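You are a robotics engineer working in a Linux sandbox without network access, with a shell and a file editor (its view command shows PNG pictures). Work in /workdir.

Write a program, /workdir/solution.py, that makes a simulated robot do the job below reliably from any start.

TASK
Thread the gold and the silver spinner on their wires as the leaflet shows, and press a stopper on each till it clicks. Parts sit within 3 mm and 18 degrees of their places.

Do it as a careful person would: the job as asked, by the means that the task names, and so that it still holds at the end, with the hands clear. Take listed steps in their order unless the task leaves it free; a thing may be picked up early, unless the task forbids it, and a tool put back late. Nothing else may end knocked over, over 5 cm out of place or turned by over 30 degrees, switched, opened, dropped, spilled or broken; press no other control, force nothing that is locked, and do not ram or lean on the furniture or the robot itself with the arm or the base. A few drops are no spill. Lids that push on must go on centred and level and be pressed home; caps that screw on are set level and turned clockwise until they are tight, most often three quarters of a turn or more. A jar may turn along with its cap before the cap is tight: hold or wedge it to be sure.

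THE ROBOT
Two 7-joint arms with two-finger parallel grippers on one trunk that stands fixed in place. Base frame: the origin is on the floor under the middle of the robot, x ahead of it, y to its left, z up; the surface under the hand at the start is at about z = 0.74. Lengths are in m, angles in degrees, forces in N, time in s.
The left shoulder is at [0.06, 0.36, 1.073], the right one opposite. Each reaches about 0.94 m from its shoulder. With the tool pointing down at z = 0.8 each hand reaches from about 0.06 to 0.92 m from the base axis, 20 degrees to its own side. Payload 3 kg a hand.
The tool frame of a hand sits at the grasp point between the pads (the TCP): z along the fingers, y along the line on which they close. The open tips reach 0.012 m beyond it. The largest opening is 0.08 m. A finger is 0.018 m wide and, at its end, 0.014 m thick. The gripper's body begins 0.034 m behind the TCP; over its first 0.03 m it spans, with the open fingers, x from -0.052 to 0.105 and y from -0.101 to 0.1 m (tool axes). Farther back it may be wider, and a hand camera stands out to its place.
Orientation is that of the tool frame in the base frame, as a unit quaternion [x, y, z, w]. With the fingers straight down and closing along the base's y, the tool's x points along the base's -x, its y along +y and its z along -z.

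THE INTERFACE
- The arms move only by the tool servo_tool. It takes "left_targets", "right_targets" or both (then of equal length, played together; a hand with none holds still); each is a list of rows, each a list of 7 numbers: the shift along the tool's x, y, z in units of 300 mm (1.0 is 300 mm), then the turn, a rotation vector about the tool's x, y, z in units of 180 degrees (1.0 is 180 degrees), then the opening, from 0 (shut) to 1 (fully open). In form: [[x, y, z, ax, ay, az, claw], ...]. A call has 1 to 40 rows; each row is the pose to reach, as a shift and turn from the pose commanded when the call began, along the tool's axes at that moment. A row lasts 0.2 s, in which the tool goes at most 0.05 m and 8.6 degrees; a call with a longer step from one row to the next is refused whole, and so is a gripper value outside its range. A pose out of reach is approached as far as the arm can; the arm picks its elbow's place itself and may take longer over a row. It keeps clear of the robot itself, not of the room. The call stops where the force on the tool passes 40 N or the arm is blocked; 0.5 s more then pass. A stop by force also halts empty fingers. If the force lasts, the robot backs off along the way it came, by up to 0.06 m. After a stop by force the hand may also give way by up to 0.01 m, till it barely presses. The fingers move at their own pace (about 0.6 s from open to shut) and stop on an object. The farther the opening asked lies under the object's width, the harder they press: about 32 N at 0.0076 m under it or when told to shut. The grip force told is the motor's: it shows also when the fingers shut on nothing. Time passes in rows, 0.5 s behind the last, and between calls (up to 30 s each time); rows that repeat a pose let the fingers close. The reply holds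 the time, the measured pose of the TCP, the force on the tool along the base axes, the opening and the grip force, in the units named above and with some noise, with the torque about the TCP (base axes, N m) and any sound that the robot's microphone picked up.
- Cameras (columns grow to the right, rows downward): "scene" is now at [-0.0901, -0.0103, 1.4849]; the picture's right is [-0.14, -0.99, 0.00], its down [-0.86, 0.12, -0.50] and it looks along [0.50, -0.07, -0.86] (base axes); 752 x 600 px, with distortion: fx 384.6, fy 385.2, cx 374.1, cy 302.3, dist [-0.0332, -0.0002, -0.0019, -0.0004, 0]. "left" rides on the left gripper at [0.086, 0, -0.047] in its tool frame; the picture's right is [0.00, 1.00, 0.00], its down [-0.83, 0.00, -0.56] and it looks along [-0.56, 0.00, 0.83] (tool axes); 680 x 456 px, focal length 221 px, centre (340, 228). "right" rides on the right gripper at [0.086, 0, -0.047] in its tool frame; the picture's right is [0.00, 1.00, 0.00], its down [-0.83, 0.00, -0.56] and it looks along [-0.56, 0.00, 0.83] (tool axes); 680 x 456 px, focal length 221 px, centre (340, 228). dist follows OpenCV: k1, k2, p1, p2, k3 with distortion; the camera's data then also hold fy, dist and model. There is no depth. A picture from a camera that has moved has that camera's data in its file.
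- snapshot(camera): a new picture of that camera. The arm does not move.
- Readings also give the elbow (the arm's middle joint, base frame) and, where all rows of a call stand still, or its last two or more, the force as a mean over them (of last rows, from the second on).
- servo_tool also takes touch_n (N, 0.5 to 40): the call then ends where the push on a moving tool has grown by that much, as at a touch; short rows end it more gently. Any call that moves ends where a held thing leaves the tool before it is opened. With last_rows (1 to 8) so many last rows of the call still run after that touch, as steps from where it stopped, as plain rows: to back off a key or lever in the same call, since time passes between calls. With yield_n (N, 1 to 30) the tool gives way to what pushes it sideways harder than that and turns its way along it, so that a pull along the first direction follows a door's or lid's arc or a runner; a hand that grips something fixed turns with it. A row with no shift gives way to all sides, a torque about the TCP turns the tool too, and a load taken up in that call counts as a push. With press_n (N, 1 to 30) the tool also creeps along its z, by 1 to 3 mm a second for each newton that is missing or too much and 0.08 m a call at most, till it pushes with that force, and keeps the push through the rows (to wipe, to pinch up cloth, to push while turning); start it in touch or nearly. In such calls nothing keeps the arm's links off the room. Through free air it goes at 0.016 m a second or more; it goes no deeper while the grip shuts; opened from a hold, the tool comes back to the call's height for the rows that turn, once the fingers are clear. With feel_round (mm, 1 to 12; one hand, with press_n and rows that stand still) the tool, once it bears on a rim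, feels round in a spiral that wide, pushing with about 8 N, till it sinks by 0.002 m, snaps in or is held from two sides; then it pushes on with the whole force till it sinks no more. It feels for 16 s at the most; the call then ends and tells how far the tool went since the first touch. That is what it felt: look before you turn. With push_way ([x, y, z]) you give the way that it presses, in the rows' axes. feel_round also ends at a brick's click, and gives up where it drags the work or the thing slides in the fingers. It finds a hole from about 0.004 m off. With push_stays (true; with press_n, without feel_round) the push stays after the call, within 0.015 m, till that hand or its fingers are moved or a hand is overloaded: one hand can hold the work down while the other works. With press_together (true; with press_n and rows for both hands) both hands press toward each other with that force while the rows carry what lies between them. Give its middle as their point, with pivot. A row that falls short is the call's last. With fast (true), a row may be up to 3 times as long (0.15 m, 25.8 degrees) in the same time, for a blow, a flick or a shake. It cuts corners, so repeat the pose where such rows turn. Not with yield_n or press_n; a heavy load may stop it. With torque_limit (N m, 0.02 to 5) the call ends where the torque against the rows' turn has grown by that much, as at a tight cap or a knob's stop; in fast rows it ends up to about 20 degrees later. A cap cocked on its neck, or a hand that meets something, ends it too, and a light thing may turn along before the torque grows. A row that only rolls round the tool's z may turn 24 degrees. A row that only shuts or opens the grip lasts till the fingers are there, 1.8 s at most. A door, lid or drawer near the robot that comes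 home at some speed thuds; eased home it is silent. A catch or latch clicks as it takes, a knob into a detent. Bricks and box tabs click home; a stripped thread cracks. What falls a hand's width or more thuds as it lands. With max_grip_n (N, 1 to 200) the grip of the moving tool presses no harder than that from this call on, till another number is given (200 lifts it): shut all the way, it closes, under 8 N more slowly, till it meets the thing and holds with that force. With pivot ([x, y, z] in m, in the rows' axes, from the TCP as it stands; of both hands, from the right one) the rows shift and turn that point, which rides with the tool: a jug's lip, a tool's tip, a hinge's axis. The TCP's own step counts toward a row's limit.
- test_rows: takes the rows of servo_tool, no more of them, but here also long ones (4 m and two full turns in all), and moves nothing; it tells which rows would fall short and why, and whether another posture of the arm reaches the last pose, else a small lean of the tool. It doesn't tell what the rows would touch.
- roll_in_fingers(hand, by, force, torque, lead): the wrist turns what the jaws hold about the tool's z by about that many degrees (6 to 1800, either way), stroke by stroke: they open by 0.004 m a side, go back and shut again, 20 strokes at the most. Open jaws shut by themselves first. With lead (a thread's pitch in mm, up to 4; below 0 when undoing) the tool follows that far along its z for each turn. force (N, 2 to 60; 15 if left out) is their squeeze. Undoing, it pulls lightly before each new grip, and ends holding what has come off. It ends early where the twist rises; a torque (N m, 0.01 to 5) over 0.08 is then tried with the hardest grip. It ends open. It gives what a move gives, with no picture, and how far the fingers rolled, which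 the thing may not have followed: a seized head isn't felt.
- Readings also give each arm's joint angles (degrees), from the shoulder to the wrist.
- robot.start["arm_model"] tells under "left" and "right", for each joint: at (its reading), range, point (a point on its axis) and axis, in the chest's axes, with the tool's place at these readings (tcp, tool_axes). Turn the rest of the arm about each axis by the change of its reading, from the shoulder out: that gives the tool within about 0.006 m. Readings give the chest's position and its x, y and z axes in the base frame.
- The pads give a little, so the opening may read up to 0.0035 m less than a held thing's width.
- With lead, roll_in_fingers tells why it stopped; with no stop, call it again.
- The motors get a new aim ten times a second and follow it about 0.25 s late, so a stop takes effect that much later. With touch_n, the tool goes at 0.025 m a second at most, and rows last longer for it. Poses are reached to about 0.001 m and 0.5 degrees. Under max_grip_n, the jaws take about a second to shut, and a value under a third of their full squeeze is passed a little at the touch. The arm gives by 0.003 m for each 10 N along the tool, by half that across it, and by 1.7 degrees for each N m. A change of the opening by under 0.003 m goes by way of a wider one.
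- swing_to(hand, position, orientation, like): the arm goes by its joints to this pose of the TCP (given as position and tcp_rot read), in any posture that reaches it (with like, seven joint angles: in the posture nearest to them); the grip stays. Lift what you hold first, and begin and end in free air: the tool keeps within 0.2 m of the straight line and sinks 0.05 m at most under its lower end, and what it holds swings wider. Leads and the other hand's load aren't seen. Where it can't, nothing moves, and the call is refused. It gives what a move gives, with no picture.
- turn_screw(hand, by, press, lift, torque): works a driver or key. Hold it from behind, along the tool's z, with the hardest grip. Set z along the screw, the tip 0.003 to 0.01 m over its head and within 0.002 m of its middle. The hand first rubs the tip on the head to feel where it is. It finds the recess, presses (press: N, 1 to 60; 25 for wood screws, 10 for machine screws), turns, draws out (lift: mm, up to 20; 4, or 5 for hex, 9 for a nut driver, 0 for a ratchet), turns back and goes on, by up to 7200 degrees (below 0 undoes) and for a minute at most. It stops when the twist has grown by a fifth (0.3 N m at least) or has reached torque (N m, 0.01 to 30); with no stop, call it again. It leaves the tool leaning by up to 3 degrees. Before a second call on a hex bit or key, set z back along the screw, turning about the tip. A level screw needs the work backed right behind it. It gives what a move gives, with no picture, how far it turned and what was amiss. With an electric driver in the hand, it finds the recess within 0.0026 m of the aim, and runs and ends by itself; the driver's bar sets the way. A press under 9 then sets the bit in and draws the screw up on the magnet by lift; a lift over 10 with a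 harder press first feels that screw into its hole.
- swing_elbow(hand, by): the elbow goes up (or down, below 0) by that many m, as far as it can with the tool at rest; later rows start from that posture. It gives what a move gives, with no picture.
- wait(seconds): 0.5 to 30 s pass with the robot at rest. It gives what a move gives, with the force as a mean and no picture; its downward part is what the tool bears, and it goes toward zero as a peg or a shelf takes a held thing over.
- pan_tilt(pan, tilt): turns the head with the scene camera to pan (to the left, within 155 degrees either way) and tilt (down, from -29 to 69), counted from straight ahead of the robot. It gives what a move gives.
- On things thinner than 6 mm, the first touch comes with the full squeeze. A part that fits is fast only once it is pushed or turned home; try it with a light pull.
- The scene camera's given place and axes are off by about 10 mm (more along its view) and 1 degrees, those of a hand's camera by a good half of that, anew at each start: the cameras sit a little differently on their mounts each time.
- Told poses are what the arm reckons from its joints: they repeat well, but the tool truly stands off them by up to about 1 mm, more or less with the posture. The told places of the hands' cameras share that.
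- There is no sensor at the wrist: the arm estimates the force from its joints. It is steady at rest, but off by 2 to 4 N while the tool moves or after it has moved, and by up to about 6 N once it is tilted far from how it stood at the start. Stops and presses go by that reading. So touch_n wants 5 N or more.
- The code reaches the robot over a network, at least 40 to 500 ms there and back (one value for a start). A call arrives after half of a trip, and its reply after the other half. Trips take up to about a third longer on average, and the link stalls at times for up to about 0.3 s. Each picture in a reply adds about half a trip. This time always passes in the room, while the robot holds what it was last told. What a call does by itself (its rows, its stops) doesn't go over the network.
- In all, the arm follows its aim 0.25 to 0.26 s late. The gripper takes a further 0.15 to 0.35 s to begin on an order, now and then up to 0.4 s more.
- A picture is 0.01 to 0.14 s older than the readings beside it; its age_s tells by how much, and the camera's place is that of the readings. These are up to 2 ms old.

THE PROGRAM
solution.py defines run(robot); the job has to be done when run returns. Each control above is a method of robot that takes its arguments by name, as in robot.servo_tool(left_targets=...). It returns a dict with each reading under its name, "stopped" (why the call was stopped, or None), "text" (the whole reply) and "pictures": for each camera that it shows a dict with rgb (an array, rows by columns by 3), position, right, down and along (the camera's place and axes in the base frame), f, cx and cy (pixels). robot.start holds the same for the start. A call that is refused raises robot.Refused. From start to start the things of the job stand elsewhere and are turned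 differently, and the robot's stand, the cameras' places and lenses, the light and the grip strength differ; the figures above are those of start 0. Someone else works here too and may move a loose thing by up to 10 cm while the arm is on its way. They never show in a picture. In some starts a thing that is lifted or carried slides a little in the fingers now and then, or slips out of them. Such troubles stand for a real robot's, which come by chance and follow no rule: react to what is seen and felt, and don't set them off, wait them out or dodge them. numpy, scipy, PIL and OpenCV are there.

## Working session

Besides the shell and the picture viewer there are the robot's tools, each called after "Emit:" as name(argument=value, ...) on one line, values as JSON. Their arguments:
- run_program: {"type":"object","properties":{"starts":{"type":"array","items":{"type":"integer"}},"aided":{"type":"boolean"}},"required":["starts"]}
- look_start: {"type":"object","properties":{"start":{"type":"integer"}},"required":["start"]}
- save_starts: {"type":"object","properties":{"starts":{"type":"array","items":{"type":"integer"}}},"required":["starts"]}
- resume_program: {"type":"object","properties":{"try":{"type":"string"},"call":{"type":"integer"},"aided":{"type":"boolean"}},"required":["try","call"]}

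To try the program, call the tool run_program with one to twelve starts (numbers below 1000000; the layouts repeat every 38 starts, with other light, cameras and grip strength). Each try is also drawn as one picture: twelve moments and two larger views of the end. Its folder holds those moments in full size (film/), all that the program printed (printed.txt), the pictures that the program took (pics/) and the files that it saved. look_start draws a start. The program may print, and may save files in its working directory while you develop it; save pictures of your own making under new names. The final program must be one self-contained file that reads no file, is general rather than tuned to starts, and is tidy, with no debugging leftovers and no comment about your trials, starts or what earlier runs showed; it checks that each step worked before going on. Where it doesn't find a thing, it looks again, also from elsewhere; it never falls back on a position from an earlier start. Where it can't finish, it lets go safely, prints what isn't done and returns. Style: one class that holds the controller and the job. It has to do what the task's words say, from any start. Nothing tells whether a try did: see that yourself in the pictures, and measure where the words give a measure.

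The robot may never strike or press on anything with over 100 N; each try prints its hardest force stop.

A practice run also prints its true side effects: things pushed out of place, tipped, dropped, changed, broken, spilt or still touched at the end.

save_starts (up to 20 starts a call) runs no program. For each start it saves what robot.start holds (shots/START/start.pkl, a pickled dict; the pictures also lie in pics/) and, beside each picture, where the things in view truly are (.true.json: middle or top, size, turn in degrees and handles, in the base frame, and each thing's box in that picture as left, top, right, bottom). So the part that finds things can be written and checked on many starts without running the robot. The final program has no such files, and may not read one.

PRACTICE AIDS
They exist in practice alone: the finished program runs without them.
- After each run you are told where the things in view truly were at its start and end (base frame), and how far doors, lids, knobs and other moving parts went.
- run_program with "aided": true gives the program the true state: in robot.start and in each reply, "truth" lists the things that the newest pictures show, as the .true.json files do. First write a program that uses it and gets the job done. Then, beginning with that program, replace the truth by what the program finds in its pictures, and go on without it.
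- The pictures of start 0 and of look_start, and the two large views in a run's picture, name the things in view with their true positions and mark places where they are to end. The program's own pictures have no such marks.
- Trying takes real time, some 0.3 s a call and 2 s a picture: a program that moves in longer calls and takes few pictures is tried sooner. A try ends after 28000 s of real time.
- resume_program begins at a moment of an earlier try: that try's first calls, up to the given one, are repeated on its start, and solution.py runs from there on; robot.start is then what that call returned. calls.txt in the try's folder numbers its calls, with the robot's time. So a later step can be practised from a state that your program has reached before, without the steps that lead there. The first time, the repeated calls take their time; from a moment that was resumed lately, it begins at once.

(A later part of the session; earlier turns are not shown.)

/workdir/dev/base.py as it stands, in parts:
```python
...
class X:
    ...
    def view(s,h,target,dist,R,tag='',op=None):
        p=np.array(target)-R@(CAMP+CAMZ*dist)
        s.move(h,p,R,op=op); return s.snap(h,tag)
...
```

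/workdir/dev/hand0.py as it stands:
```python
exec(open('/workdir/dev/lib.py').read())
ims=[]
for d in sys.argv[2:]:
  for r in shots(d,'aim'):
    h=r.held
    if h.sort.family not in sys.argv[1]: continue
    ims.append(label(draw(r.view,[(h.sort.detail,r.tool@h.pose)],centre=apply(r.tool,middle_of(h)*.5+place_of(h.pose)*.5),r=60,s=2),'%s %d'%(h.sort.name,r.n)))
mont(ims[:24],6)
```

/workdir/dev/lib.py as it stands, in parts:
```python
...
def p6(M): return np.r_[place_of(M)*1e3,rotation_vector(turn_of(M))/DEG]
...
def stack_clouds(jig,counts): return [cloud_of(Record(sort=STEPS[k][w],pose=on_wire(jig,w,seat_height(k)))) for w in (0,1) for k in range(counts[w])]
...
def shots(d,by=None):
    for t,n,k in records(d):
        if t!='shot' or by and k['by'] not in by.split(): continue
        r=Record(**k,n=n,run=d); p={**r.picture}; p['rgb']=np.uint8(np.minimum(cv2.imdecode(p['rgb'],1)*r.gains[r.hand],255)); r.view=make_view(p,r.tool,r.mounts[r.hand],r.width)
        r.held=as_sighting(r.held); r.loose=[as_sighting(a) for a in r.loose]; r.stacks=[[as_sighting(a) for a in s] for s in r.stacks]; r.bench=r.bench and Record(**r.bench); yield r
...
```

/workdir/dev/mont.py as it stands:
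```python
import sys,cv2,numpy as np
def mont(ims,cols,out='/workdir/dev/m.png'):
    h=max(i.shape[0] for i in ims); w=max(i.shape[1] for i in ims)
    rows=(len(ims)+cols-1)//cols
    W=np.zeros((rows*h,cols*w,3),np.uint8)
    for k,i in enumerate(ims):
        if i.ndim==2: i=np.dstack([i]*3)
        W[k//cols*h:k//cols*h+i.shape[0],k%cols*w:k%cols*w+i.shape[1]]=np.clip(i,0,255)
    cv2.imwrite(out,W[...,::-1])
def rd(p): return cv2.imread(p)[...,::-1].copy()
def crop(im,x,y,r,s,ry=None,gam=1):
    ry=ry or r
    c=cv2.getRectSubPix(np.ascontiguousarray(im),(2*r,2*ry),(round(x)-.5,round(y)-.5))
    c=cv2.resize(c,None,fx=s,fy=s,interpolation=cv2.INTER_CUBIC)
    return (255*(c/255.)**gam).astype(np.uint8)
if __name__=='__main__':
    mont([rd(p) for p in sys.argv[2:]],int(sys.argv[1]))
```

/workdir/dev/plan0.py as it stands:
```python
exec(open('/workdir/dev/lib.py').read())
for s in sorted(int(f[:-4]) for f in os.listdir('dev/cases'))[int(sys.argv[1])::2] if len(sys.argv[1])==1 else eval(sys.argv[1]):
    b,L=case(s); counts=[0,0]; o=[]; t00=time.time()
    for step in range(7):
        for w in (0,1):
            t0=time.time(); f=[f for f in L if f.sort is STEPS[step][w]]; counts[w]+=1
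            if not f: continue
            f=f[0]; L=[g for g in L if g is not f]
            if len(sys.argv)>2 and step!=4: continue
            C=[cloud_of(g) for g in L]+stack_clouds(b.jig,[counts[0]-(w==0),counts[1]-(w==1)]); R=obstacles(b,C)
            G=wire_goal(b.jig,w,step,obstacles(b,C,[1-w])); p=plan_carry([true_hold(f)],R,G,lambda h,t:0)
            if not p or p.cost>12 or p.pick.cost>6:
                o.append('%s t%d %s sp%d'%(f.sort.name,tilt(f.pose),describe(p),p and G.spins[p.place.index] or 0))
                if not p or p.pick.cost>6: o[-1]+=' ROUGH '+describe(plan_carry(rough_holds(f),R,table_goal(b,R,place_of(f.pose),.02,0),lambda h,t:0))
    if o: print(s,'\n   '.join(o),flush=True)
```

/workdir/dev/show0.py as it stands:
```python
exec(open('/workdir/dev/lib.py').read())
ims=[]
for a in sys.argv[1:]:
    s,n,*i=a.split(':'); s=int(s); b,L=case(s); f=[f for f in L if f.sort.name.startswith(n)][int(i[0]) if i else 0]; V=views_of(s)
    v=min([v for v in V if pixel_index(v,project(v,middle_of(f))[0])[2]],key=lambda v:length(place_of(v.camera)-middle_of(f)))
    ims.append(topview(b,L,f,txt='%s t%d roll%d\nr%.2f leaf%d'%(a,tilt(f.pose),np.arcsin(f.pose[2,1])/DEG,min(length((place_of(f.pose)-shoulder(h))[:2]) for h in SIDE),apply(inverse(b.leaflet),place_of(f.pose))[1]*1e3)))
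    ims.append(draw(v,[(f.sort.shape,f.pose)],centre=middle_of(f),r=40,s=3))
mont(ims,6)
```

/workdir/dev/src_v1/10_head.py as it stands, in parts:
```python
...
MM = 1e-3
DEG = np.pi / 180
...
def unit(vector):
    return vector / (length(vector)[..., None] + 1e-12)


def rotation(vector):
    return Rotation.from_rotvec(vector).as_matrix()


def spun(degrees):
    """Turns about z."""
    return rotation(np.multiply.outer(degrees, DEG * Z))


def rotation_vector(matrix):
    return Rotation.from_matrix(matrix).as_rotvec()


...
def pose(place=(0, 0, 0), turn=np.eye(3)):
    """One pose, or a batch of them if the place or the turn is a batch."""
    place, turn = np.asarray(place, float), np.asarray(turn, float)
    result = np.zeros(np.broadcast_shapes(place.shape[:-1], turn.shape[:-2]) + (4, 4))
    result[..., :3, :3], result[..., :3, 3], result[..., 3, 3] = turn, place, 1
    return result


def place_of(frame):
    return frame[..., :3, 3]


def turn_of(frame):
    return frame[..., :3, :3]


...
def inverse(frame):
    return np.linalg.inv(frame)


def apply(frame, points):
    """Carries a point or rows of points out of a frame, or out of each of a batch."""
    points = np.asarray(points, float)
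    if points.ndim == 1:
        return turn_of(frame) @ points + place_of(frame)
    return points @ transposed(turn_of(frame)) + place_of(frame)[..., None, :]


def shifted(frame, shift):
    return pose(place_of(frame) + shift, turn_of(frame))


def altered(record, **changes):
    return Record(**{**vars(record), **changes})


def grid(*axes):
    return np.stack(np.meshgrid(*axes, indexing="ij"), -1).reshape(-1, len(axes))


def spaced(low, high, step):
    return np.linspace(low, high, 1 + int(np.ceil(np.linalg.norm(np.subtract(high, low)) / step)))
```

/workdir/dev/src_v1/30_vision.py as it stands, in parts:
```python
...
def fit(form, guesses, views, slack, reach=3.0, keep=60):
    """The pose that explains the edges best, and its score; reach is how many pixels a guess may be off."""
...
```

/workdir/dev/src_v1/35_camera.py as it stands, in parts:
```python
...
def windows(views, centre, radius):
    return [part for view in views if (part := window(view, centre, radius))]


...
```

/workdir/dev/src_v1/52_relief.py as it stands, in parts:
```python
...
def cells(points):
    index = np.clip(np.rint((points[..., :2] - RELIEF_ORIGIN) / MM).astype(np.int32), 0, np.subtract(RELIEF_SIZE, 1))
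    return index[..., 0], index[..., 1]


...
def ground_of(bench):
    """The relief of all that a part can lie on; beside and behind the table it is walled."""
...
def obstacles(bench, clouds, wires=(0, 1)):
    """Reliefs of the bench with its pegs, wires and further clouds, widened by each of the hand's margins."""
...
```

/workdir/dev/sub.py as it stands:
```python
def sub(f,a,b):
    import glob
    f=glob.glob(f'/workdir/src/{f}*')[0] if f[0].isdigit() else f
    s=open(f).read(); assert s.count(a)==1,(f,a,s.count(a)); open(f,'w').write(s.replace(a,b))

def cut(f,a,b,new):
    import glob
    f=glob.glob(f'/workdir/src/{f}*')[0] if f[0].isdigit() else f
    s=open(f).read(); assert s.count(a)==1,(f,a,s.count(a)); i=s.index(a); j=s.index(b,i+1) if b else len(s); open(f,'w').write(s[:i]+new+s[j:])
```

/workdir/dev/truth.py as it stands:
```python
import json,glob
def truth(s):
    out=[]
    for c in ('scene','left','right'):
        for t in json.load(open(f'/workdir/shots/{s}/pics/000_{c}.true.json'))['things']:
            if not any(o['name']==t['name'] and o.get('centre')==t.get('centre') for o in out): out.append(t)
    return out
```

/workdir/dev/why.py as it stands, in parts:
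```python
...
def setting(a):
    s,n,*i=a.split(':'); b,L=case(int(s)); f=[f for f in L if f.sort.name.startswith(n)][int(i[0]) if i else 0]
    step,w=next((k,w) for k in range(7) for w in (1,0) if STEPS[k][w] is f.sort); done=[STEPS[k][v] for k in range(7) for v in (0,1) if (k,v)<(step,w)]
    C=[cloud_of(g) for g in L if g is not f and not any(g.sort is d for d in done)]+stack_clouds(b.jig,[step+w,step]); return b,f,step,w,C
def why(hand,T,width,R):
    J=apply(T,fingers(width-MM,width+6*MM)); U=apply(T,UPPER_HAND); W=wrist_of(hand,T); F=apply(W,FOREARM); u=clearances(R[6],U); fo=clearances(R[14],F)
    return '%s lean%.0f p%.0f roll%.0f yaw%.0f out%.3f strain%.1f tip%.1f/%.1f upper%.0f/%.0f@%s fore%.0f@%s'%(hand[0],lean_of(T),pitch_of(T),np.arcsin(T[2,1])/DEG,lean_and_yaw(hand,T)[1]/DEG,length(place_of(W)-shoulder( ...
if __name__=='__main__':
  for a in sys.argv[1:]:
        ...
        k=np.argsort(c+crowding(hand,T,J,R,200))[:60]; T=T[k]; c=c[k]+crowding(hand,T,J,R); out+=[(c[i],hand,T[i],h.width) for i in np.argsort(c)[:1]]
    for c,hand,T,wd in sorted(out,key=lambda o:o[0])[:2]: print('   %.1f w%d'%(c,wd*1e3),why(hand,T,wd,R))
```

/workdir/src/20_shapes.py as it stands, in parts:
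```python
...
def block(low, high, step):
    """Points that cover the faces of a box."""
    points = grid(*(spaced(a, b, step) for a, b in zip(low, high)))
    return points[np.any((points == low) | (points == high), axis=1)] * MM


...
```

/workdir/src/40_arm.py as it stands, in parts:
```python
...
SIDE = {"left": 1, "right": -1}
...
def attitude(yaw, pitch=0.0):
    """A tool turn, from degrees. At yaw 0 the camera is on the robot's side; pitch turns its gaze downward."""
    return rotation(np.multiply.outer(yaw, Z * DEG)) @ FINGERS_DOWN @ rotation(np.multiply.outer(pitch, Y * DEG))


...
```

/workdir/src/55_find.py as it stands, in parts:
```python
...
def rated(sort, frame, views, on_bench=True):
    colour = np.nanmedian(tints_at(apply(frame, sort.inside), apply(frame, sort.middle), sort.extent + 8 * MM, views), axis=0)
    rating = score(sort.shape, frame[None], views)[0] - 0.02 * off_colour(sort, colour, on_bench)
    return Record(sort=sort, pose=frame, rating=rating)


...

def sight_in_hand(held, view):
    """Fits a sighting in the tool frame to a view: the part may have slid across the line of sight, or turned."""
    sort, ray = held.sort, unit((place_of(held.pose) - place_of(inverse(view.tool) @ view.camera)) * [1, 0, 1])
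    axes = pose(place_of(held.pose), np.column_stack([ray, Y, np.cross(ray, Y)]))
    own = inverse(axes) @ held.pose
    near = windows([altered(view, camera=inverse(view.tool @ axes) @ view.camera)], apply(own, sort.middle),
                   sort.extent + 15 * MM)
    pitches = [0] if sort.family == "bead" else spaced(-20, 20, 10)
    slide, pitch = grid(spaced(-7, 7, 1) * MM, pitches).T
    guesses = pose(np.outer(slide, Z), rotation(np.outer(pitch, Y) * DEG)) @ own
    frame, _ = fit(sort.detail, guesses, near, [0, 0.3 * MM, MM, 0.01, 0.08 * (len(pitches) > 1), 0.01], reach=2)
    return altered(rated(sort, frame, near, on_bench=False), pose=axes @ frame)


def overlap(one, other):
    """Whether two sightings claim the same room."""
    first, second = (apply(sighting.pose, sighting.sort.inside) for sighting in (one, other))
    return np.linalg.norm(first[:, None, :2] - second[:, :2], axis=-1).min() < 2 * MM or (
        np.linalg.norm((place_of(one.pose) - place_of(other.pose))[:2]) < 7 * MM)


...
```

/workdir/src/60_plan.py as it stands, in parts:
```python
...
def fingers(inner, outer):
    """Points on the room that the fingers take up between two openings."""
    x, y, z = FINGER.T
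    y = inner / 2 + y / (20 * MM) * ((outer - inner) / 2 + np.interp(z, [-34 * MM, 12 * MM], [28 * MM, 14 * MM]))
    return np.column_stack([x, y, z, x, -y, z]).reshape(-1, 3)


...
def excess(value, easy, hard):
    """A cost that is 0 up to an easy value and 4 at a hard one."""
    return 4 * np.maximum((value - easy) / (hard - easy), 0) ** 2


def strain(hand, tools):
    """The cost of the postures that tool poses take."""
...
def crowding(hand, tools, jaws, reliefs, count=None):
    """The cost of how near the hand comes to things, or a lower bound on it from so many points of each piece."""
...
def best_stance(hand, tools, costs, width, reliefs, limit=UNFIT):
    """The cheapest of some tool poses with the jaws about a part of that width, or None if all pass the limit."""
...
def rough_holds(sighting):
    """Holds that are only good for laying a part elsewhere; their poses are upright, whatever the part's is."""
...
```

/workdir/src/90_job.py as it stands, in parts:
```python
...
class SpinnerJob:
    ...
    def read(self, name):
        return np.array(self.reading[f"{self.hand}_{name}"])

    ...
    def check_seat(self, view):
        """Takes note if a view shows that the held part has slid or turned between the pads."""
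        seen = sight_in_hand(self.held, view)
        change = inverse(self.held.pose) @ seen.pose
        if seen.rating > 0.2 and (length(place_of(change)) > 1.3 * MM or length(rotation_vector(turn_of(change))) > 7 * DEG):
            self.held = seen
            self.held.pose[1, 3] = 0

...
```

```bash
cd /workdir && cat src/*.py > solution.py && export OMP_NUM_THREADS=1 && python dev/hand0.py "blade stopper" 015_start0 015_start1 && grep -h -E "=====|sight_in_hand|creep|Setback" runs/015_start0/out.txt | cut -c1-200 | head -80
```

```text
   0     0 ===== red bead
  57   122 sight_in_hand 0.59 moved [0.5 0.  0.7] turned [-0.  0. -0.] TRUE err [0.1 0.1 0.9] t0 y-9 
  63   132 creep True 897.8:0/0 895.7:0/0 894.0:0/0 891.9:0/0 889.8:1/1
  71   143 ===== green bead
  96   180 sight_in_hand 0.71 moved [-0.3  0.  -0.4] turned [ 0.  0. -0.] TRUE err [-0.5  0.1  1.1] t0 y-25 
 102   189 creep True 898.5:0/0 896.2:-0/2 894.1:-0/1 892.0:-1/1 890.1:1/0
 110   201 ===== brass body
 135   237 sight_in_hand 0.49 moved [-0.1 -0.  -0.1] turned [ 0.  -1.2 -0. ] TRUE err [0.1 0.  0.7] t0 y3 
 141   247 creep True 896.8:0/0 894.7:0/0 892.6:0/1 890.6:-0/1 888.7:-0/1
 149   258 ===== nickel body
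 174   291 sight_in_hand 0.49 moved [ 0.  -0.1  0. ] turned [-0.1 -1.3  0. ] TRUE err [ 1.1 -0.2 -0.3] t0 y-136 
 181   302 creep True 896.5:0/0 895.4:2/1 892.2:-0/0 890.3:-1/1 888.4:-0/1
 189   316 ===== yellow bead
 214   355 sight_in_hand 0.45 moved [-0.2  0.2 -0.2] turned [ 0.  0. -0.] TRUE err [-0.6 -0.3  1.4] t1 y-140 
 223   368 creep True 899.7:0/0 897.7:0/1 895.7:-0/0 893.9:-0/0 891.7:0/0
 231   380 ===== white bead
 255   415 sight_in_hand 0.41 moved [0.2 0.  0.3] turned [ 0. -0. -0.] TRUE err [ 1.1 -0.6  0.5] t0 y76 
 264   429 creep True 896.2:0/0 894.3:-1/1 892.1:-1/2 890.2:-1/2 888.2:-0/1
 272   441 ===== black bead
 298   487 sight_in_hand 0.77 moved [-0.7  0.  -1. ] turned [-0.  0.  0.] TRUE err [-0.2 -0.3  0.7] t0 y96 
 307   500 creep True 897.2:0/0 895.3:-0/0 893.3:-0/0 891.3:0/1 889.4:-0/1
 315   511 ===== blue bead
 340   550 sight_in_hand 0.72 moved [-0.1  0.  -0.1] turned [ 0. -0. -0.] TRUE err [0.2 0.2 0.3] t0 y-78 
 349   563 creep True 896.4:0/0 894.0:1/1 892.0:1/1 889.3:2/1 888.3:2/2
 357   575 ===== gold blade
 383   610 sight_in_hand 0.28 moved [ 1.  -0.   1.4] turned [-0.  23.1 -0. ] TRUE err [ 4.7  0.1 10.7] t0 y173 
 389   620 creep False 897.6:0/0 896.5:2/2 893.8:3/4 892.3:4/5 891.0:4/6
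 391   622 sight_in_hand 0.37 moved [-4.   0.  -5.7] turned [ 0.  11.1  0. ] TRUE err [2.7 0.2 8. ] t23 y173 
 398   633 creep False 893.3:0/0 891.1:0/1 890.4:4/0
 400   634 sight_in_hand 0.11 moved [2.8 0.1 4.6] turned [  0.  -20.2   0. ] TRUE err [1.4 0.3 6.6] t34 y173 
 406   643 creep False 893.2:0/0 892.8:4/2
 408   645 sight_in_hand 0.04 moved [3.3 0.  5.5] turned [ 0.  -8.5 -0. ] TRUE err [ 4.3 -0.4 10.6] t34 y173 
 414   654 creep False 893.3:0/0 893.1:6/1
 416   655 sight_in_hand 0.12 moved [2.8 0.1 4.6] turned [ -0.  -20.2  -0. ] TRUE err [1.4 0.2 6.9] t34 y173 
 419   660 creep False 893.7:0/0 893.2:3/1
 421   662 sight_in_hand 0.07 moved [2.8 0.1 4.6] turned [  0.  -20.3   0. ] TRUE err [ 1.8 -0.1  7. ] t34 y173 
Setback: the gold blade doesn't go onto its wire.
 428   674 ===== gold blade
 462   716 sight_in_hand 0.30 moved [ 3.3 -0.1  4.7] turned [-0.  -9.9 -0. ] TRUE err [ 3.4 -0.7  2.6] t0 y175 
 471   730 creep True 898.1:0/0 896.0:0/2 894.3:-0/1 892.1:1/0 889.9:0/1
Setback: the gold blade isn't on its wire.
 492   766 ===== gold blade
 539   836 sight_in_hand 0.34 moved [0.3 0.1 0.4] turned [ 0.  -8.4  0. ] TRUE err [-1.3 -0.2 -1.1] t1 y69 
 545   846 creep True 884.4:0/0 882.5:-0/1 880.5:-0/0 878.6:-0/0 876.5:0/1
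 580   916 ===== silver blade
 605   951 sight_in_hand 0.32 moved [-0.6 -0.2 -0.8] turned [-0.  -0.9 -0. ] TRUE err [ 0.4 -0.   0.8] t1 y-7 
 613   963 creep True 896.9:0/0 894.8:1/0 892.7:1/1 890.8:1/0 888.7:1/1
 673  1071 ===== orange bead
 698  1119 sight_in_hand 0.58 moved [0.1 0.  0.1] turned [ 0. -0. -0.] TRUE err [0.6 0.1 1.5] t0 y-173 
 704  1128 creep True 897.1:0/0 894.8:2/1 892.8:1/1 890.8:0/0 888.8:-0/1
 712  1141 ===== pink bead
 737  1179 sight_in_hand 0.62 moved [-0.1  0.  -0.2] turned [-0.  0.  0.] TRUE err [-0.4  0.   1.1] t0 y-79 
 746  1193 creep True 897.2:0/0 895.1:-1/1 892.9:0/1 890.9:-0/0 889.6:-1/0
 754  1204 ===== grey stopper
 779  1237 sight_in_hand 0.22 moved [-0.4  0.1 -0.5] turned [ 0.  11.3 -0. ] TRUE err [-0.7  0.2  1.3] t0 y174 
 787  1249 creep True 896.9:0/0 895.1:0/1 893.0:0/1 891.2:1/3
 797  1263 creep False 891.1:0/0 890.4:-0/0 889.4:2/2 888.9:2/1 887.5:1/1 887.3:4/1 887.3:5/2 887.2:8/2 887.2:13/3 887.1:17/4
Setback: the stopper didn't click.
 805  1277 ===== grey stopper
 831  1310 sight_in_hand 0.37 moved [-1.   0.1 -1.4] turned [ 0.   2.1 -0. ] TRUE err [-1.  -0.2  1.5] t0 y5 
 837  1319 creep True 896.4:0/0 894.6:-2/1 893.7:1/0 891.2:-1/3
 841  1325 creep False 890.7:0/0 888.6:0/3 888.3:2/2 887.0:0/1
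 848  1334 ===== grey stopper
 874  1369 sight_in_hand 0.27 moved [-0.3  0.1 -0.5] turned [  0.1 -18.8   0. ] TRUE err [ 0.5 -0.4  1.1] t0 y-177 
 880  1378 creep False 896.0:0/0 895.7:3/1
 882  1380 sight_in_hand 0.29 moved [0.2 0.  0.2] turned [-0.  20.9 -0. ] TRUE err [0.2 0.3 0.6] t19 y-179 
 889  1390 creep False 896.6:0/0 895.3:3/1 895.2:6/2
 891  1392 sight_in_hand 0.32 moved [-0.2  0.  -0.2] turned [  0.  -20.6   0. ] TRUE err [0.2 0.1 0.8] t2 y-177 
 896  1400 creep False 896.5:0/0 896.2:4/0 895.6:6/1
 898  1401 sight_in_hand 0.27 moved [0.1 0.1 0.2] turned [ 0.  20.4  0. ] TRUE err [ 0.6 -0.1  1. ] t18 y-179 
 905  1412 creep False 896.7:0/0 895.4:4/1 895.4:6/2
 907  1413 sight_in_hand 0.25 moved [-0.2  0.  -0.2] turned [  0. -19.   0.] TRUE err [ 0.8 -0.   0.8] t2 y-178 
 914  1424 creep True 895.9:0/0 895.7:3/1 894.6:4/2 892.1:1/4
 924  1438 creep False 890.9:0/0 889.7:0/2 889.1:1/3 888.6:3/3 888.2:3/3 887.2:4/4 886.9:6/4 886.8:9/5 886.7:12/6 886.7:14/7
Setback: the stopper didn't click.
 932  1452 ===== grey stopper
 956  1480 sight_in_hand 0.31 moved [-0.2  0.1 -0.3] turned [  0.1 -16.9   0. ] TRUE err [0.3 0.  0.9] t2 y-166 
 964  1492 creep True 897.6:0/0 896.4:2/1 895.9:4/3 893.4:1/4
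 976  1508 creep False 891.7:0/0 890.9:0/1 890.2:3/1 888.9:2/1 888.6:2/1 888.1:4/1 887.9:8/2 887.9:8/1 887.9:9/2 887.8:12/4 887.8:14/4 887.7:17/5
Setback: the stopper didn't click.
```

View /workdir/dev/m.png

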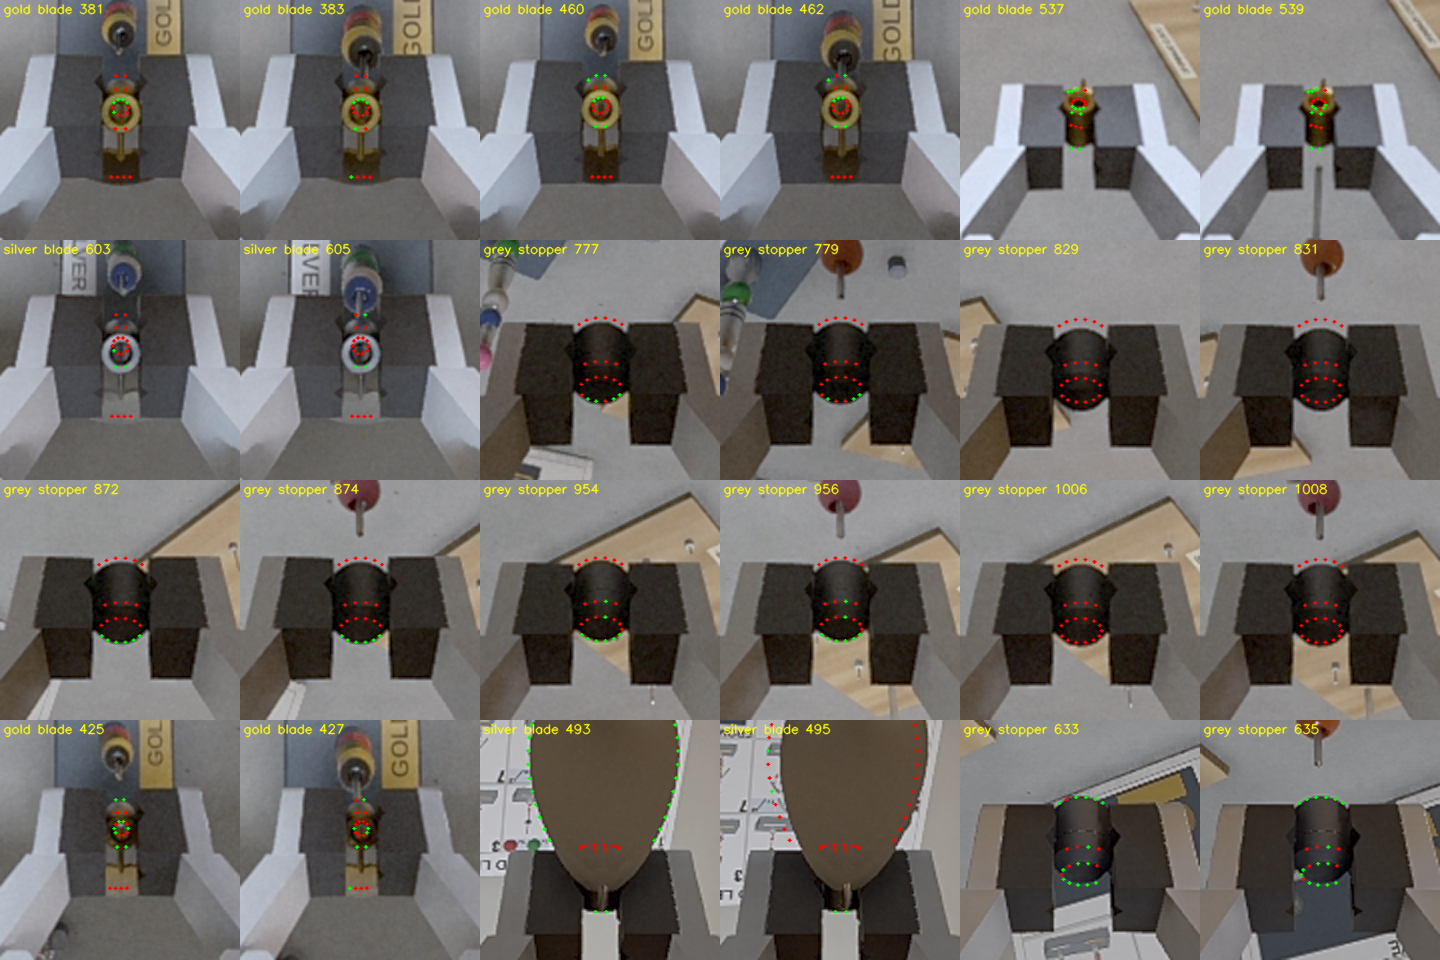

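```bash
cd /workdir && export OMP_NUM_THREADS=1 && cat > /tmp/e.py <<'EOF'
exec(open('/workdir/dev/sub.py').read())
cut('55','def sight_in_hand','def overlap','''def sight_in_hand(held, view, slide, pitch):
    """Fits a sighting in the tool frame to a view, given how far it may have slid and turned (in degrees)."""
    sort, ray = held.sort, unit((place_of(held.pose) - place_of(inverse(view.tool) @ view.camera)) * [1, 0, 1])
    axes = pose(place_of(held.pose), np.column_stack([ray, Y, np.cross(ray, Y)]))
    own = inverse(axes) @ held.pose
    near = windows([altered(view, camera=inverse(view.tool @ axes) @ view.camera)], apply(own, sort.middle),
                   sort.extent + 15 * MM)
    slides, pitches = grid(spaced(-slide, slide, MM), spaced(-pitch, pitch, 10)).T
    guesses = pose(np.outer(slides, Z), rotation(np.outer(pitches, Y) * DEG)) @ own
    frame, _ = fit(sort.detail, guesses, near, [0, 0.3 * MM, 0.2 * MM, 0.01, 0.004 * pitch, 0.01], reach=1.5)
    return altered(rated(sort, frame, near, on_bench=False), pose=axes @ frame)


''')
EOF
python /tmp/e.py; cat > dev/hand1.py <<'EOF'
exec(open('/workdir/dev/lib.py').read())
for d in sys.argv[1:]:
  last=0
  for r in shots(d,'aim'):
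    h=r.held
    if r.n-last>3: last=r.n; continue
    o='%-13s %4d'%(h.sort.name,r.n)
    ray=unit((place_of(h.pose)-place_of(r.mounts[r.hand]))*[1,0,1]); ax=np.cross(ray,Y)
    for off in (0,3.5,-3.5):
        g=altered(h,pose=shifted(h.pose,ax*off*MM)); o+=' |'
        for sl,p in ((1,0),(7,0),(7,20))[:3 if off==0 else 2]:
            s=sight_in_hand(g,r.view,sl*MM,p); o+=' %.2f@%+.1f'%(s.rating,(place_of(s.pose)-place_of(h.pose))@ax*1e3)+('/%+3d'%(rotation_vector(turn_of(s.pose)@turn_of(h.pose).T)[1]/DEG) if p else '')
    print(o)
EOF
python dev/hand1.py 015_start0 015_start1
```

```text
red bead        57 | 0.58@-0.9 0.58@-0.9 0.59@-0.8/ -9 | -0.02@+4.5 0.56@-0.7 | 0.01@-4.5 0.57@-0.7
green bead      96 | 0.69@+0.6 0.69@+0.6 0.69@+0.6/ +0 | -0.10@+4.5 0.72@+0.5 | -0.02@-2.5 0.72@+0.5
brass body     135 | 0.47@+0.1 0.47@+0.1 0.48@+0.1/ -1 | 0.05@+3.5 0.47@+0.2 | 0.15@-4.7 0.48@+0.2
nickel body    174 | 0.49@-0.1 0.49@-0.1 0.49@-0.0/ -1 | 0.13@+3.4 0.49@-0.1 | 0.20@-3.4 0.49@-0.1
yellow bead    214 | 0.42@+0.1 0.42@+0.1 0.42@+0.1/-20 | -0.02@+2.5 0.43@+0.4 | 0.01@-2.5 0.44@+0.4
white bead     255 | 0.37@-0.3 0.37@-0.3 0.37@-0.3/ +0 | -0.12@+4.6 0.42@-0.4 | -0.09@-2.6 0.42@-0.4
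black bead     298 | 0.76@+1.2 0.76@+1.2 0.77@+1.2/ -9 | 0.00@+2.5 0.76@+1.3 | -0.03@-3.5 0.76@+1.3
blue bead      340 | 0.72@+0.1 0.72@+0.1 0.72@+0.1/+10 | -0.12@+2.5 0.71@+0.2 | -0.02@-2.6 0.71@+0.2
gold blade     383 | 0.02@+0.1 0.18@+2.0 0.26@-1.8/+23 | 0.12@+2.3 0.15@+1.8 | -0.02@-4.5 0.15@+1.8
gold blade     462 | 0.07@+1.3 0.18@+1.9 0.27@+0.1/ -2 | -0.15@+4.6 0.16@+1.6 | 0.01@-4.5 0.27@-9.7
gold blade     539 | 0.29@-0.2 0.29@-0.2 0.29@-0.2/ +0 | 0.08@+3.5 0.26@-0.4 | 0.08@-4.4 0.26@-0.4
silver blade   605 | 0.25@+1.0 0.25@+1.0 0.31@+1.0/ +0 | 0.10@+2.4 0.26@+1.5 | 0.04@-2.5 0.35@-9.6
orange bead    698 | 0.58@-0.1 0.58@-0.1 0.58@-0.1/-10 | -0.02@+4.5 0.55@-0.3 | -0.05@-4.5 0.55@-0.3
pink bead      737 | 0.60@+0.2 0.60@+0.2 0.60@+0.2/ +0 | -0.14@+3.6 0.60@+0.3 | -0.01@-2.5 0.60@+0.3
grey stopper   779 | 0.21@+0.8 0.21@+0.8 0.20@+0.9/ -1 | 0.01@+4.5 0.23@+0.6 | -0.10@-3.5 0.23@+0.6
grey stopper   831 | 0.25@+1.5 0.36@+1.8 0.34@+1.8/ +0 | 0.29@+2.0 0.32@+1.7 | -0.03@-3.5 0.31@+1.7
grey stopper   874 | 0.18@+0.3 0.18@+0.3 0.24@+0.7/-18 | -0.07@+4.4 0.21@+0.5 | -0.05@-4.5 0.21@+0.5
grey stopper   956 | 0.25@+0.1 0.25@+0.1 0.29@+0.2/-16 | -0.15@+4.4 0.25@+0.3 | -0.00@-4.4 0.24@+0.3
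grey stopper  1008 | 0.31@+0.9 0.31@+0.9 0.31@+0.9/ +0 | -0.13@+4.6 0.31@+0.8 | -0.04@-3.5 0.31@+0.8
red bead        56 | 0.66@+0.0 0.66@+0.0 0.69@+0.0/ +9 | 0.03@+4.5 0.63@-0.1 | 0.05@-4.6 0.65@-0.1
green bead      99 | 0.60@-0.8 0.60@-0.8 0.60@-0.8/ +0 | -0.04@+2.5 0.61@-0.6 | -0.02@-4.5 0.61@-0.6
brass body     138 | 0.47@-1.0 0.47@-1.0 0.53@-1.0/ -2 | 0.11@+2.7 0.47@-1.1 | 0.23@-3.4 0.48@-1.1
nickel body    181 | 0.53@+0.2 0.53@+0.2 0.55@+0.3/ -2 | 0.16@+3.6 0.53@+0.3 | 0.23@-2.5 0.53@+0.3
yellow bead    221 | 0.65@-0.0 0.65@-0.0 0.71@-0.0/+10 | 0.03@+2.6 0.64@-0.2 | 0.08@-4.5 0.65@-0.2
white bead     263 | 0.69@-0.7 0.69@-0.7 0.69@-0.7/ +0 | -0.09@+4.5 0.70@-0.6 | -0.03@-2.6 0.69@-0.6
black bead     341 | 0.67@+0.2 0.67@+0.2 0.71@+0.3/ -4 | 0.10@+2.6 0.71@+0.4 | -0.00@-4.7 0.71@+0.4
blue bead      384 | 0.74@-0.0 0.74@-0.0 0.74@-0.0/ +0 | 0.00@+3.4 0.72@-0.1 | -0.09@-4.6 0.71@-0.1
gold blade     427 | 0.00@+0.8 0.00@+0.8 -0.01@+0.0/ +8 | 0.02@+2.5 0.05@+0.6 | -0.05@-4.5 0.05@+0.6
silver blade   495 | 0.29@-0.7 0.29@-0.7 0.21@+5.0/-19 | -0.02@+3.5 0.13@+0.4 | -0.02@-2.5 0.25@+0.2
orange bead    551 | 0.75@-0.0 0.75@-0.0 0.75@-0.0/ +0 | -0.02@+3.5 0.71@-0.1 | 0.09@-2.5 0.71@+0.1
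pink bead      593 | 0.56@-0.6 0.56@-0.6 0.56@-0.6/ +0 | 0.02@+3.6 0.58@-0.6 | -0.00@-2.6 0.58@-0.6
grey stopper   635 | 0.37@-0.1 0.37@-0.1 0.37@-0.1/ +0 | 0.05@+2.5 0.36@-0.3 | 0.01@-3.5 0.36@-0.3
grey stopper   679 | 0.31@-0.2 0.31@-0.2 0.31@-0.2/ +0 | 0.01@+2.5 0.34@-0.4 | 0.04@-3.6 0.33@-0.4
```

```bash
cd /workdir && export OMP_NUM_THREADS=1 && time python dev/plan0.py "[19,20,30,31,34,35]"
```

```text
19 white bead t60 r c19.4(12.5,2.6) p-20>-80 w14 o[6. 9.] sp-90 ROUGH r c16.9(13.2,0.2) p-20>-20 w14 o[6. 8.]
20 silver blade t40 NONE sp0 ROUGH r c24.2(19.6,0.1) p-10>-10 w24 o[-0.  9.]
31 gold blade t28 l c16.4(11.5,1.6) p21>50 w7 o[-4.  9.] sp0 ROUGH l c7.8(4.2,0.1) p20>20 w9 o[-4.  9.]
   silver blade t41 NONE sp0 ROUGH r c6.5(3.2,0.6) p0>0 w24 o[0. 9.]
34 silver blade t54 l c16.1(8.2,3.4) p6>60 w7 o[-6.  9.] sp0 ROUGH r c3.7(0.1,0.3) p0>0 w9 o[5. 9.]
35 gold blade t52 NONE sp0 ROUGH l c9.4(3.2,0.1) p10>10 w24 o[-6.  8.]
real	2m24.054s
user	2m20.399s
sys	0m0.810s
```

```bash
cd /workdir && export OMP_NUM_THREADS=1 && cat > /tmp/e.py <<'EOF'
exec(open('/workdir/dev/sub.py').read())
sub('55','''    frame, _ = fit(sort.detail, guesses, near, [0, 0.3 * MM, 0.2 * MM, 0.01, 0.004 * pitch, 0.01], reach=1.5)
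    return altered(rated(sort, frame, near, on_bench=False), pose=axes @ frame)
''','''    frame, rating = fit(sort.detail, guesses, near, [0, 0.3 * MM, 0.2 * MM, 0.01, 0.004 * pitch, 0.01], reach=1.5)
    frame = axes @ frame
    return altered(held, pose=shifted(frame, -frame[1, 3] * Y), rating=rating)
''')
cut('90','        seen = sight_in_hand(self.held, view)','    def aim','''        fits = [sight_in_hand(self.held, view, *freedom) for freedom in ((MM, 0), (6 * MM, 0), (6 * MM, 20))]
        best = np.argmax([seen.rating - doubt for seen, doubt in zip(fits, (0, 0.12, 0.27))])
        if best:
            self.held = fits[best]

''')
EOF
python /tmp/e.py; cat > dev/why2.py <<'EOF'
exec(open('/workdir/dev/why.py').read().split("if __name__")[0])
rng=np.random.default_rng(0)
def search(h,hand,R):
    J=fingers(h.width-MM,h.width+6*MM); free=len(h.poses)>1
    lo=np.array([-180 if free else -40,-60,-25,-7,3]); hi=np.array([180 if free else 40,60,25,7,10])
    def tools(q,flip): return h.poses[0]@pose(h.waist*Z,spun(q[:,0]+flip)@rotation(np.outer(q[:,2],X*DEG))@attitude(0,q[:,1]))@pose(-(np.outer(q[:,3],X)+np.outer(q[:,4],Z))*MM)
    def cost(q,flip,n):
        T=tools(q,flip); c=strain(hand,T)+excess(np.abs(T[:,2,1]),0,.5)+(0 if free else 6*np.sin(q[:,0]*DEG)**2)+(q[:,3]/6)**2
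        c=np.sqrt(c*25)*(c>25)+c*(c<=25); k=c<100; c[k]+=crowding(hand,T[k],J,R,n) if k.any() else 0; c[~k]+=1e4
        if len(h.leaf): l=apply(inverse(inverse(h.poses[0])@T),h.leaf[::7]); c+=50*((np.abs(l[...,0])<9.5*MM)&(l[...,2]<12.5*MM)&(np.abs(l[...,1])>4.5*MM)).any(1)
        return c
    out=[]
    for flip in (0,) if free else (0,180):
        q=rng.uniform(lo,hi,(3000,5)); c=cost(q,flip,100); q=q[np.argsort(c)[:20]]
        for s in (.1,.05,.03,.02,.01):
            q=np.clip(np.vstack([q,np.repeat(q,8,0)+rng.normal(size=(8*len(q),5))*s*np.minimum(hi-lo,120)]),lo,hi); c=cost(q,flip,None); k=np.argsort(c)[:8]; q,c=q[k],c[k]
        out.append((c[0],hand,tools(q,flip)[0],h.width,q[0]))
    return min(out,key=lambda o:o[0])
for a in sys.argv[1:]:
    b,f,step,w,C=setting(a); R=obstacles(b,C)
    for h in rough_holds(f):
        c,hand,T,wd,q=min([search(h,hand,R) for hand in SIDE],key=lambda o:o[0]); print(a,'%.1f w%d'%(c,wd*1e3),np.rint(q[[0,3,4]]),why(hand,T,wd,R) if c<60 else '',flush=True)
EOF
(python dev/why2.py 13:sil 18:sil 21:sil 6:sil 12:sil 2:gold 9:sil 22:sil 29:gold > /tmp/a.txt &  python dev/why2.py 37:sil 7:gold 20:sil 35:gold 5:grey:1 8:nick 8:red 16:red 36:green 19:white > /tmp/b.txt; wait); cat /tmp/a.txt /tmp/b.txt
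```

```text
13:sil 71.3 w9 [-40.  -7.  10.] 
13:sil 21.4 w24 [-37.  -5.  10.] r lean42 p42 roll-0 yaw221 out0.581 strain7.0 tip-0.2/-0.2 upper4/-2@[-22. -73. -43.] fore38@[ 0. 55. 52.]
18:sil 97.3 w9 [-40.  -4.  10.] 
18:sil 6.0 w24 [-30.  -7.  10.] r lean48 p48 roll0 yaw239 out0.607 strain0.6 tip1.1/1.1 upper7/-2@[-52. -18. -45.] fore45@[-26.  55.  45.]
21:sil 7.4 w9 [-30.  -6.  10.] r lean45 p43 roll13 yaw-120 out0.633 strain2.0 tip1.8/1.8 upper5/-9@[-22. 102. -34.] fore34@[-37.  55.  37.]
21:sil 106.3 w24 [-40.  -7.  10.] 
6:sil 11.6 w9 [33.  7. 10.] r lean12 p-0 roll-12 yaw124 out0.652 strain0.3 tip0.4/0.4 upper3/-11@[  22. -102.  -34.] fore93@[ -52. -125.  -20.]
6:sil 156.2 w24 [40. -7. 10.] 
12:sil 5.7 w9 [-39.  -6.  10.] r lean2 p-1 roll-2 yaw41 out0.652 strain0.3 tip1.6/1.6 upper6/-8@[ -22. -102.  -34.] fore29@[-50. -65.  13.]
12:sil 11.9 w24 [-38.  -5.  10.] r lean4 p-1 roll-3 yaw41 out0.663 strain0.3 tip0.4/0.4 upper3/-11@[ -22. -102.  -34.] fore17@[ -37. -125.   37.]
2:gold 59.5 w9 [-11.  -4.  10.] l lean20 p0 roll-20 yaw-203 out0.527 strain0.2 tip-2.8/-2.8 upper13/13@[-22. 102. -34.] fore153@[-26.  55.  45.]
2:gold 1.0 w24 [ 0. -0. 10.] l lean13 p-0 roll-13 yaw-192 out0.498 strain0.2 tip1.5/1.5 upper26/24@[ 22. -53. -34.] fore167@[  0. -65.  52.]
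9:sil 127.0 w9 [40. -7. 10.] 
9:sil 94.1 w24 [40.  1. 10.] 
22:sil 1.2 w9 [-5.  2. 10.] r lean14 p4 roll13 yaw-11 out0.540 strain0.0 tip1.4/0.9 upper27/27@[ -22. -102.  -34.] fore165@[-26.  55.  45.]
22:sil 81.5 w24 [-40.  -5.  10.] 
29:gold 3.1 w9 [ 2. -4. 10.] l lean13 p1 roll-13 yaw6 out0.602 strain0.1 tip1.0/0.6 upper7/5@[  4. -73. -34.] fore147@[ -26. -125.   45.]
29:gold 191.8 w24 [40.  6. 10.] 
37:sil 99.5 w9 [-22.  -7.  10.] 
37:sil 15.3 w24 [-1.  6. 10.] r lean15 p-15 roll1 yaw20 out0.722 strain6.6 tip0.5/0.5 upper9/-5@[ -22. -102.  -34.] fore9@[-50. -45. -13.]
7:gold 474.3 w9 [-40.  -7.  10.] 
7:gold 4.4 w24 [29.  2. 10.] l lean1 p-0 roll0 yaw-91 out0.513 strain0.1 tip0.6/0.6 upper22/11@[-13.  -5. -34.] fore158@[ -26. -125.   45.]
20:sil 26.9 w9 [-40.   7.  10.] r lean11 p-4 roll-11 yaw34 out0.656 strain0.3 tip-0.8/-0.8 upper3/-11@[ -22. -102.  -34.] fore31@[-50. -65. -13.]
20:sil 9.2 w24 [-40.  -2.  10.] r lean8 p-8 roll-0 yaw33 out0.625 strain0.2 tip0.4/0.4 upper5/-9@[ -22. -102.  -34.] fore18@[-45. -85.  26.]
35:gold 5.4 w9 [18.  7.  9.] l lean1 p1 roll-0 yaw-32 out0.671 strain0.3 tip1.4/-7.1 upper20/20@[  13. -102.  -34.] fore113@[-26.  35.  45.]
35:gold 6.6 w24 [-39.  -6.   9.] l lean1 p-1 roll-0 yaw-89 out0.642 strain0.2 tip2.9/-5.5 upper40/40@[-13.   5. -34.] fore126@[ 0. 55. 52.]
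5:grey:1 32.3 w17 [-16.   3.  10.] l lean10 p-9 roll-4 yaw-9 out0.759 strain34.2 tip1.1/1.1 upper15/15@[110.  13. -43.] fore8@[-50.  35.  13.]
8:nick 17.5 w15 [-40.  -3.  10.] r lean20 p19 roll-7 yaw173 out0.733 strain12.4 tip1.4/1.4 upper6/-21@[ -25.  -62. -140.] fore20@[ 0. 35. 52.]
8:red 6.8 w16 [-47.  -4.  10.] r lean34 p33 roll-3 yaw184 out0.714 strain3.7 tip1.3/1.3 upper4/-17@[ -25.  -38. -170.] fore64@[ -37. -105.   37.]
16:red 3.4 w16 [ 9. -3. 10.] l lean26 p26 roll1 yaw-189 out0.710 strain2.7 tip1.6/1.6 upper6/6@[-52.  18. -45.] fore90@[-45.  15.  26.]
36:green 7.9 w16 [-139.   -7.   10.] r lean11 p-10 roll-2 yaw12 out0.706 strain1.4 tip0.6/0.3 upper4/-20@[-52. -18. -45.] fore92@[-37.  35.  37.]
19:white 9.9 w14 [-159.    4.   10.] r lean18 p-18 roll-1 yaw15 out0.726 strain8.4 tip1.5/1.5 upper23/23@[110.  13. -43.] fore13@[-52. -45. -40.]
```

```bash
cd /workdir && export OMP_NUM_THREADS=1 && python dev/show0.py 9:sil 13:sil 20:sil 37:sil 7:gold 35:gold 2:gold 22:sil 29:gold 31:gold 31:sil 36:green
```

```text
(no output)
```

View /workdir/dev/m.png

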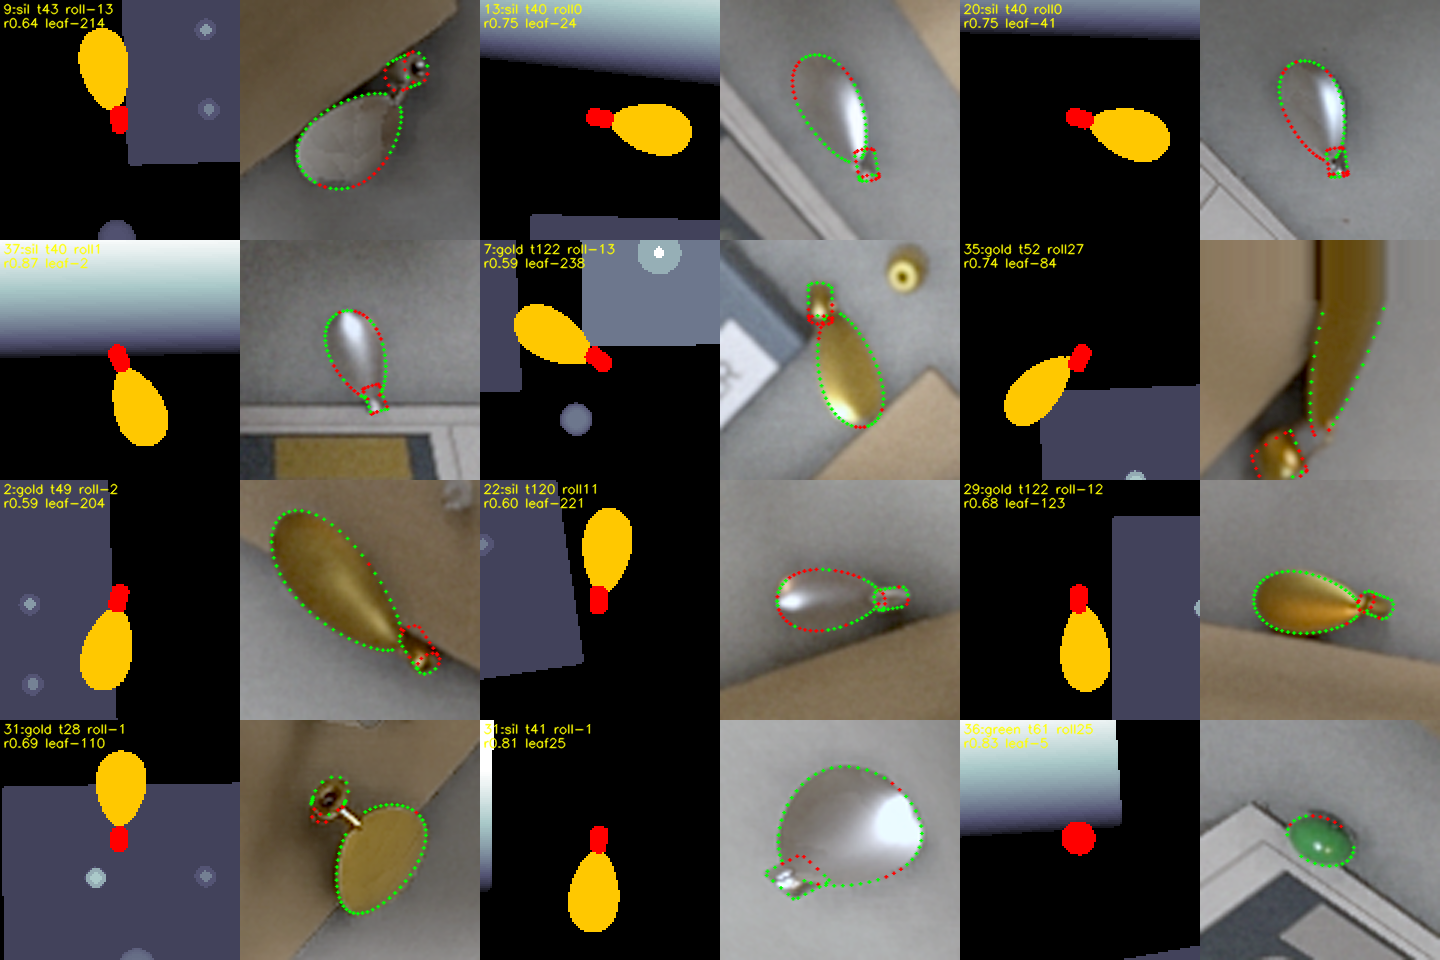

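```bash
cd /workdir && export OMP_NUM_THREADS=1 && cat > dev/why3.py <<'EOF'
exec(open('/workdir/dev/why.py').read().split("if __name__")[0])
def quick(holds,R):
    best=99
    for h in holds:
      for hand in SIDE:
        spin,pitch,x=grid(h.spins,spaced(-50,50,10),[-5,0,5]).T
        T=(h.poses[:,None]@pose(h.waist*Z,attitude(spin,pitch))@pose(-(np.outer(x,X)+9*Z)*MM)).reshape(-1,4,4)
        s=best_stance(hand,T,strain(hand,T),h.width,R,best)
        if s: best=s.cost
    return best
for a in sys.argv[1:]:
    b,f,step,w,C=setting(a); jig=b.jig; o=[]; n=2*step+w
    for d in (0*X,X,-X,Y,-Y):
        b.jig=jig@pose(d*.04); b.ground=ground_of(b); R=obstacles(b,C[:len(C)-n]+stack_clouds(b.jig,[step+w,step]))
        o.append('%.1f'%quick(rough_holds(f),R))
    b.jig=pose([-1,0,0]); b.ground=ground_of(b); R=obstacles(b,C[:len(C)-n]); room=[]
    for d in (X,-X,Y,-Y):
        room.append(next((k for k in range(0,100,2) if R[1][cells(apply(jig@pose(d*k*MM),block((-100,-37.5,25),(100,37.5,25),2)))].max()>0),99))
    print(a,o,'room',room,'part in jig',apply(inverse(jig),place_of(f.pose))*1e3,'jig',p6(jig),flush=True)
EOF
python dev/why3.py 5:grey:1 8:nick 8:red 19:white 37:sil 16:red 36:green 7:gold
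```

```text
5:grey:1 ['33.5', '10.0', '29.6', '27.7', '25.2'] room [50, 30, 99, 99] part in jig [ -2.85 132.87   5.91] jig [740.57  11.51 740.     0.    -0.   -76.66]
8:nick ['28.7', '36.7', '33.2', '99.0', '18.8'] room [40, 48, 99, 28] part in jig [-11.98  74.18  13.35] jig [776.11   0.36 740.     0.     0.   -95.72]
8:red ['8.2', '30.7', '8.2', '33.9', '27.5'] room [20, 48, 30, 28] part in jig [ 71.28 122.75   6.83] jig [776.11   0.36 740.     0.     0.   -95.72]
19:white ['12.8', '7.0', '22.2', '9.0', '13.8'] room [99, 99, 54, 32] part in jig [-265.84  -10.63    5.38] jig [ 601.73 -105.03  740.     -0.     -0.   -174.43]
37:sil ['25.7', '25.5', '25.2', '30.7', '22.2'] room [20, 50, 58, 99] part in jig [ 34.68 211.73   4.78] jig [644.83  -7.13 740.     0.    -0.   -80.96]
16:red ['8.6', '8.6', '8.6', '8.6', '8.6'] room [44, 99, 99, 99] part in jig [177.01 353.28   6.47] jig [ 587.37 -106.49  740.      0.     -0.    -24.24]
36:green ['17.4', '17.4', '17.4', '17.4', '17.4'] room [56, 52, 24, 22] part in jig [255.3  200.08   6.25] jig [679.32  -6.24 740.    -0.    -0.   -89.77]
7:gold ['9.3', '29.1', '0.0', '0.0', '99.0'] room [99, 30, 80, 34] part in jig [107.92 -31.03   9.47] jig [ 672.2    23.81  740.      0.      0.   -179.05]
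```

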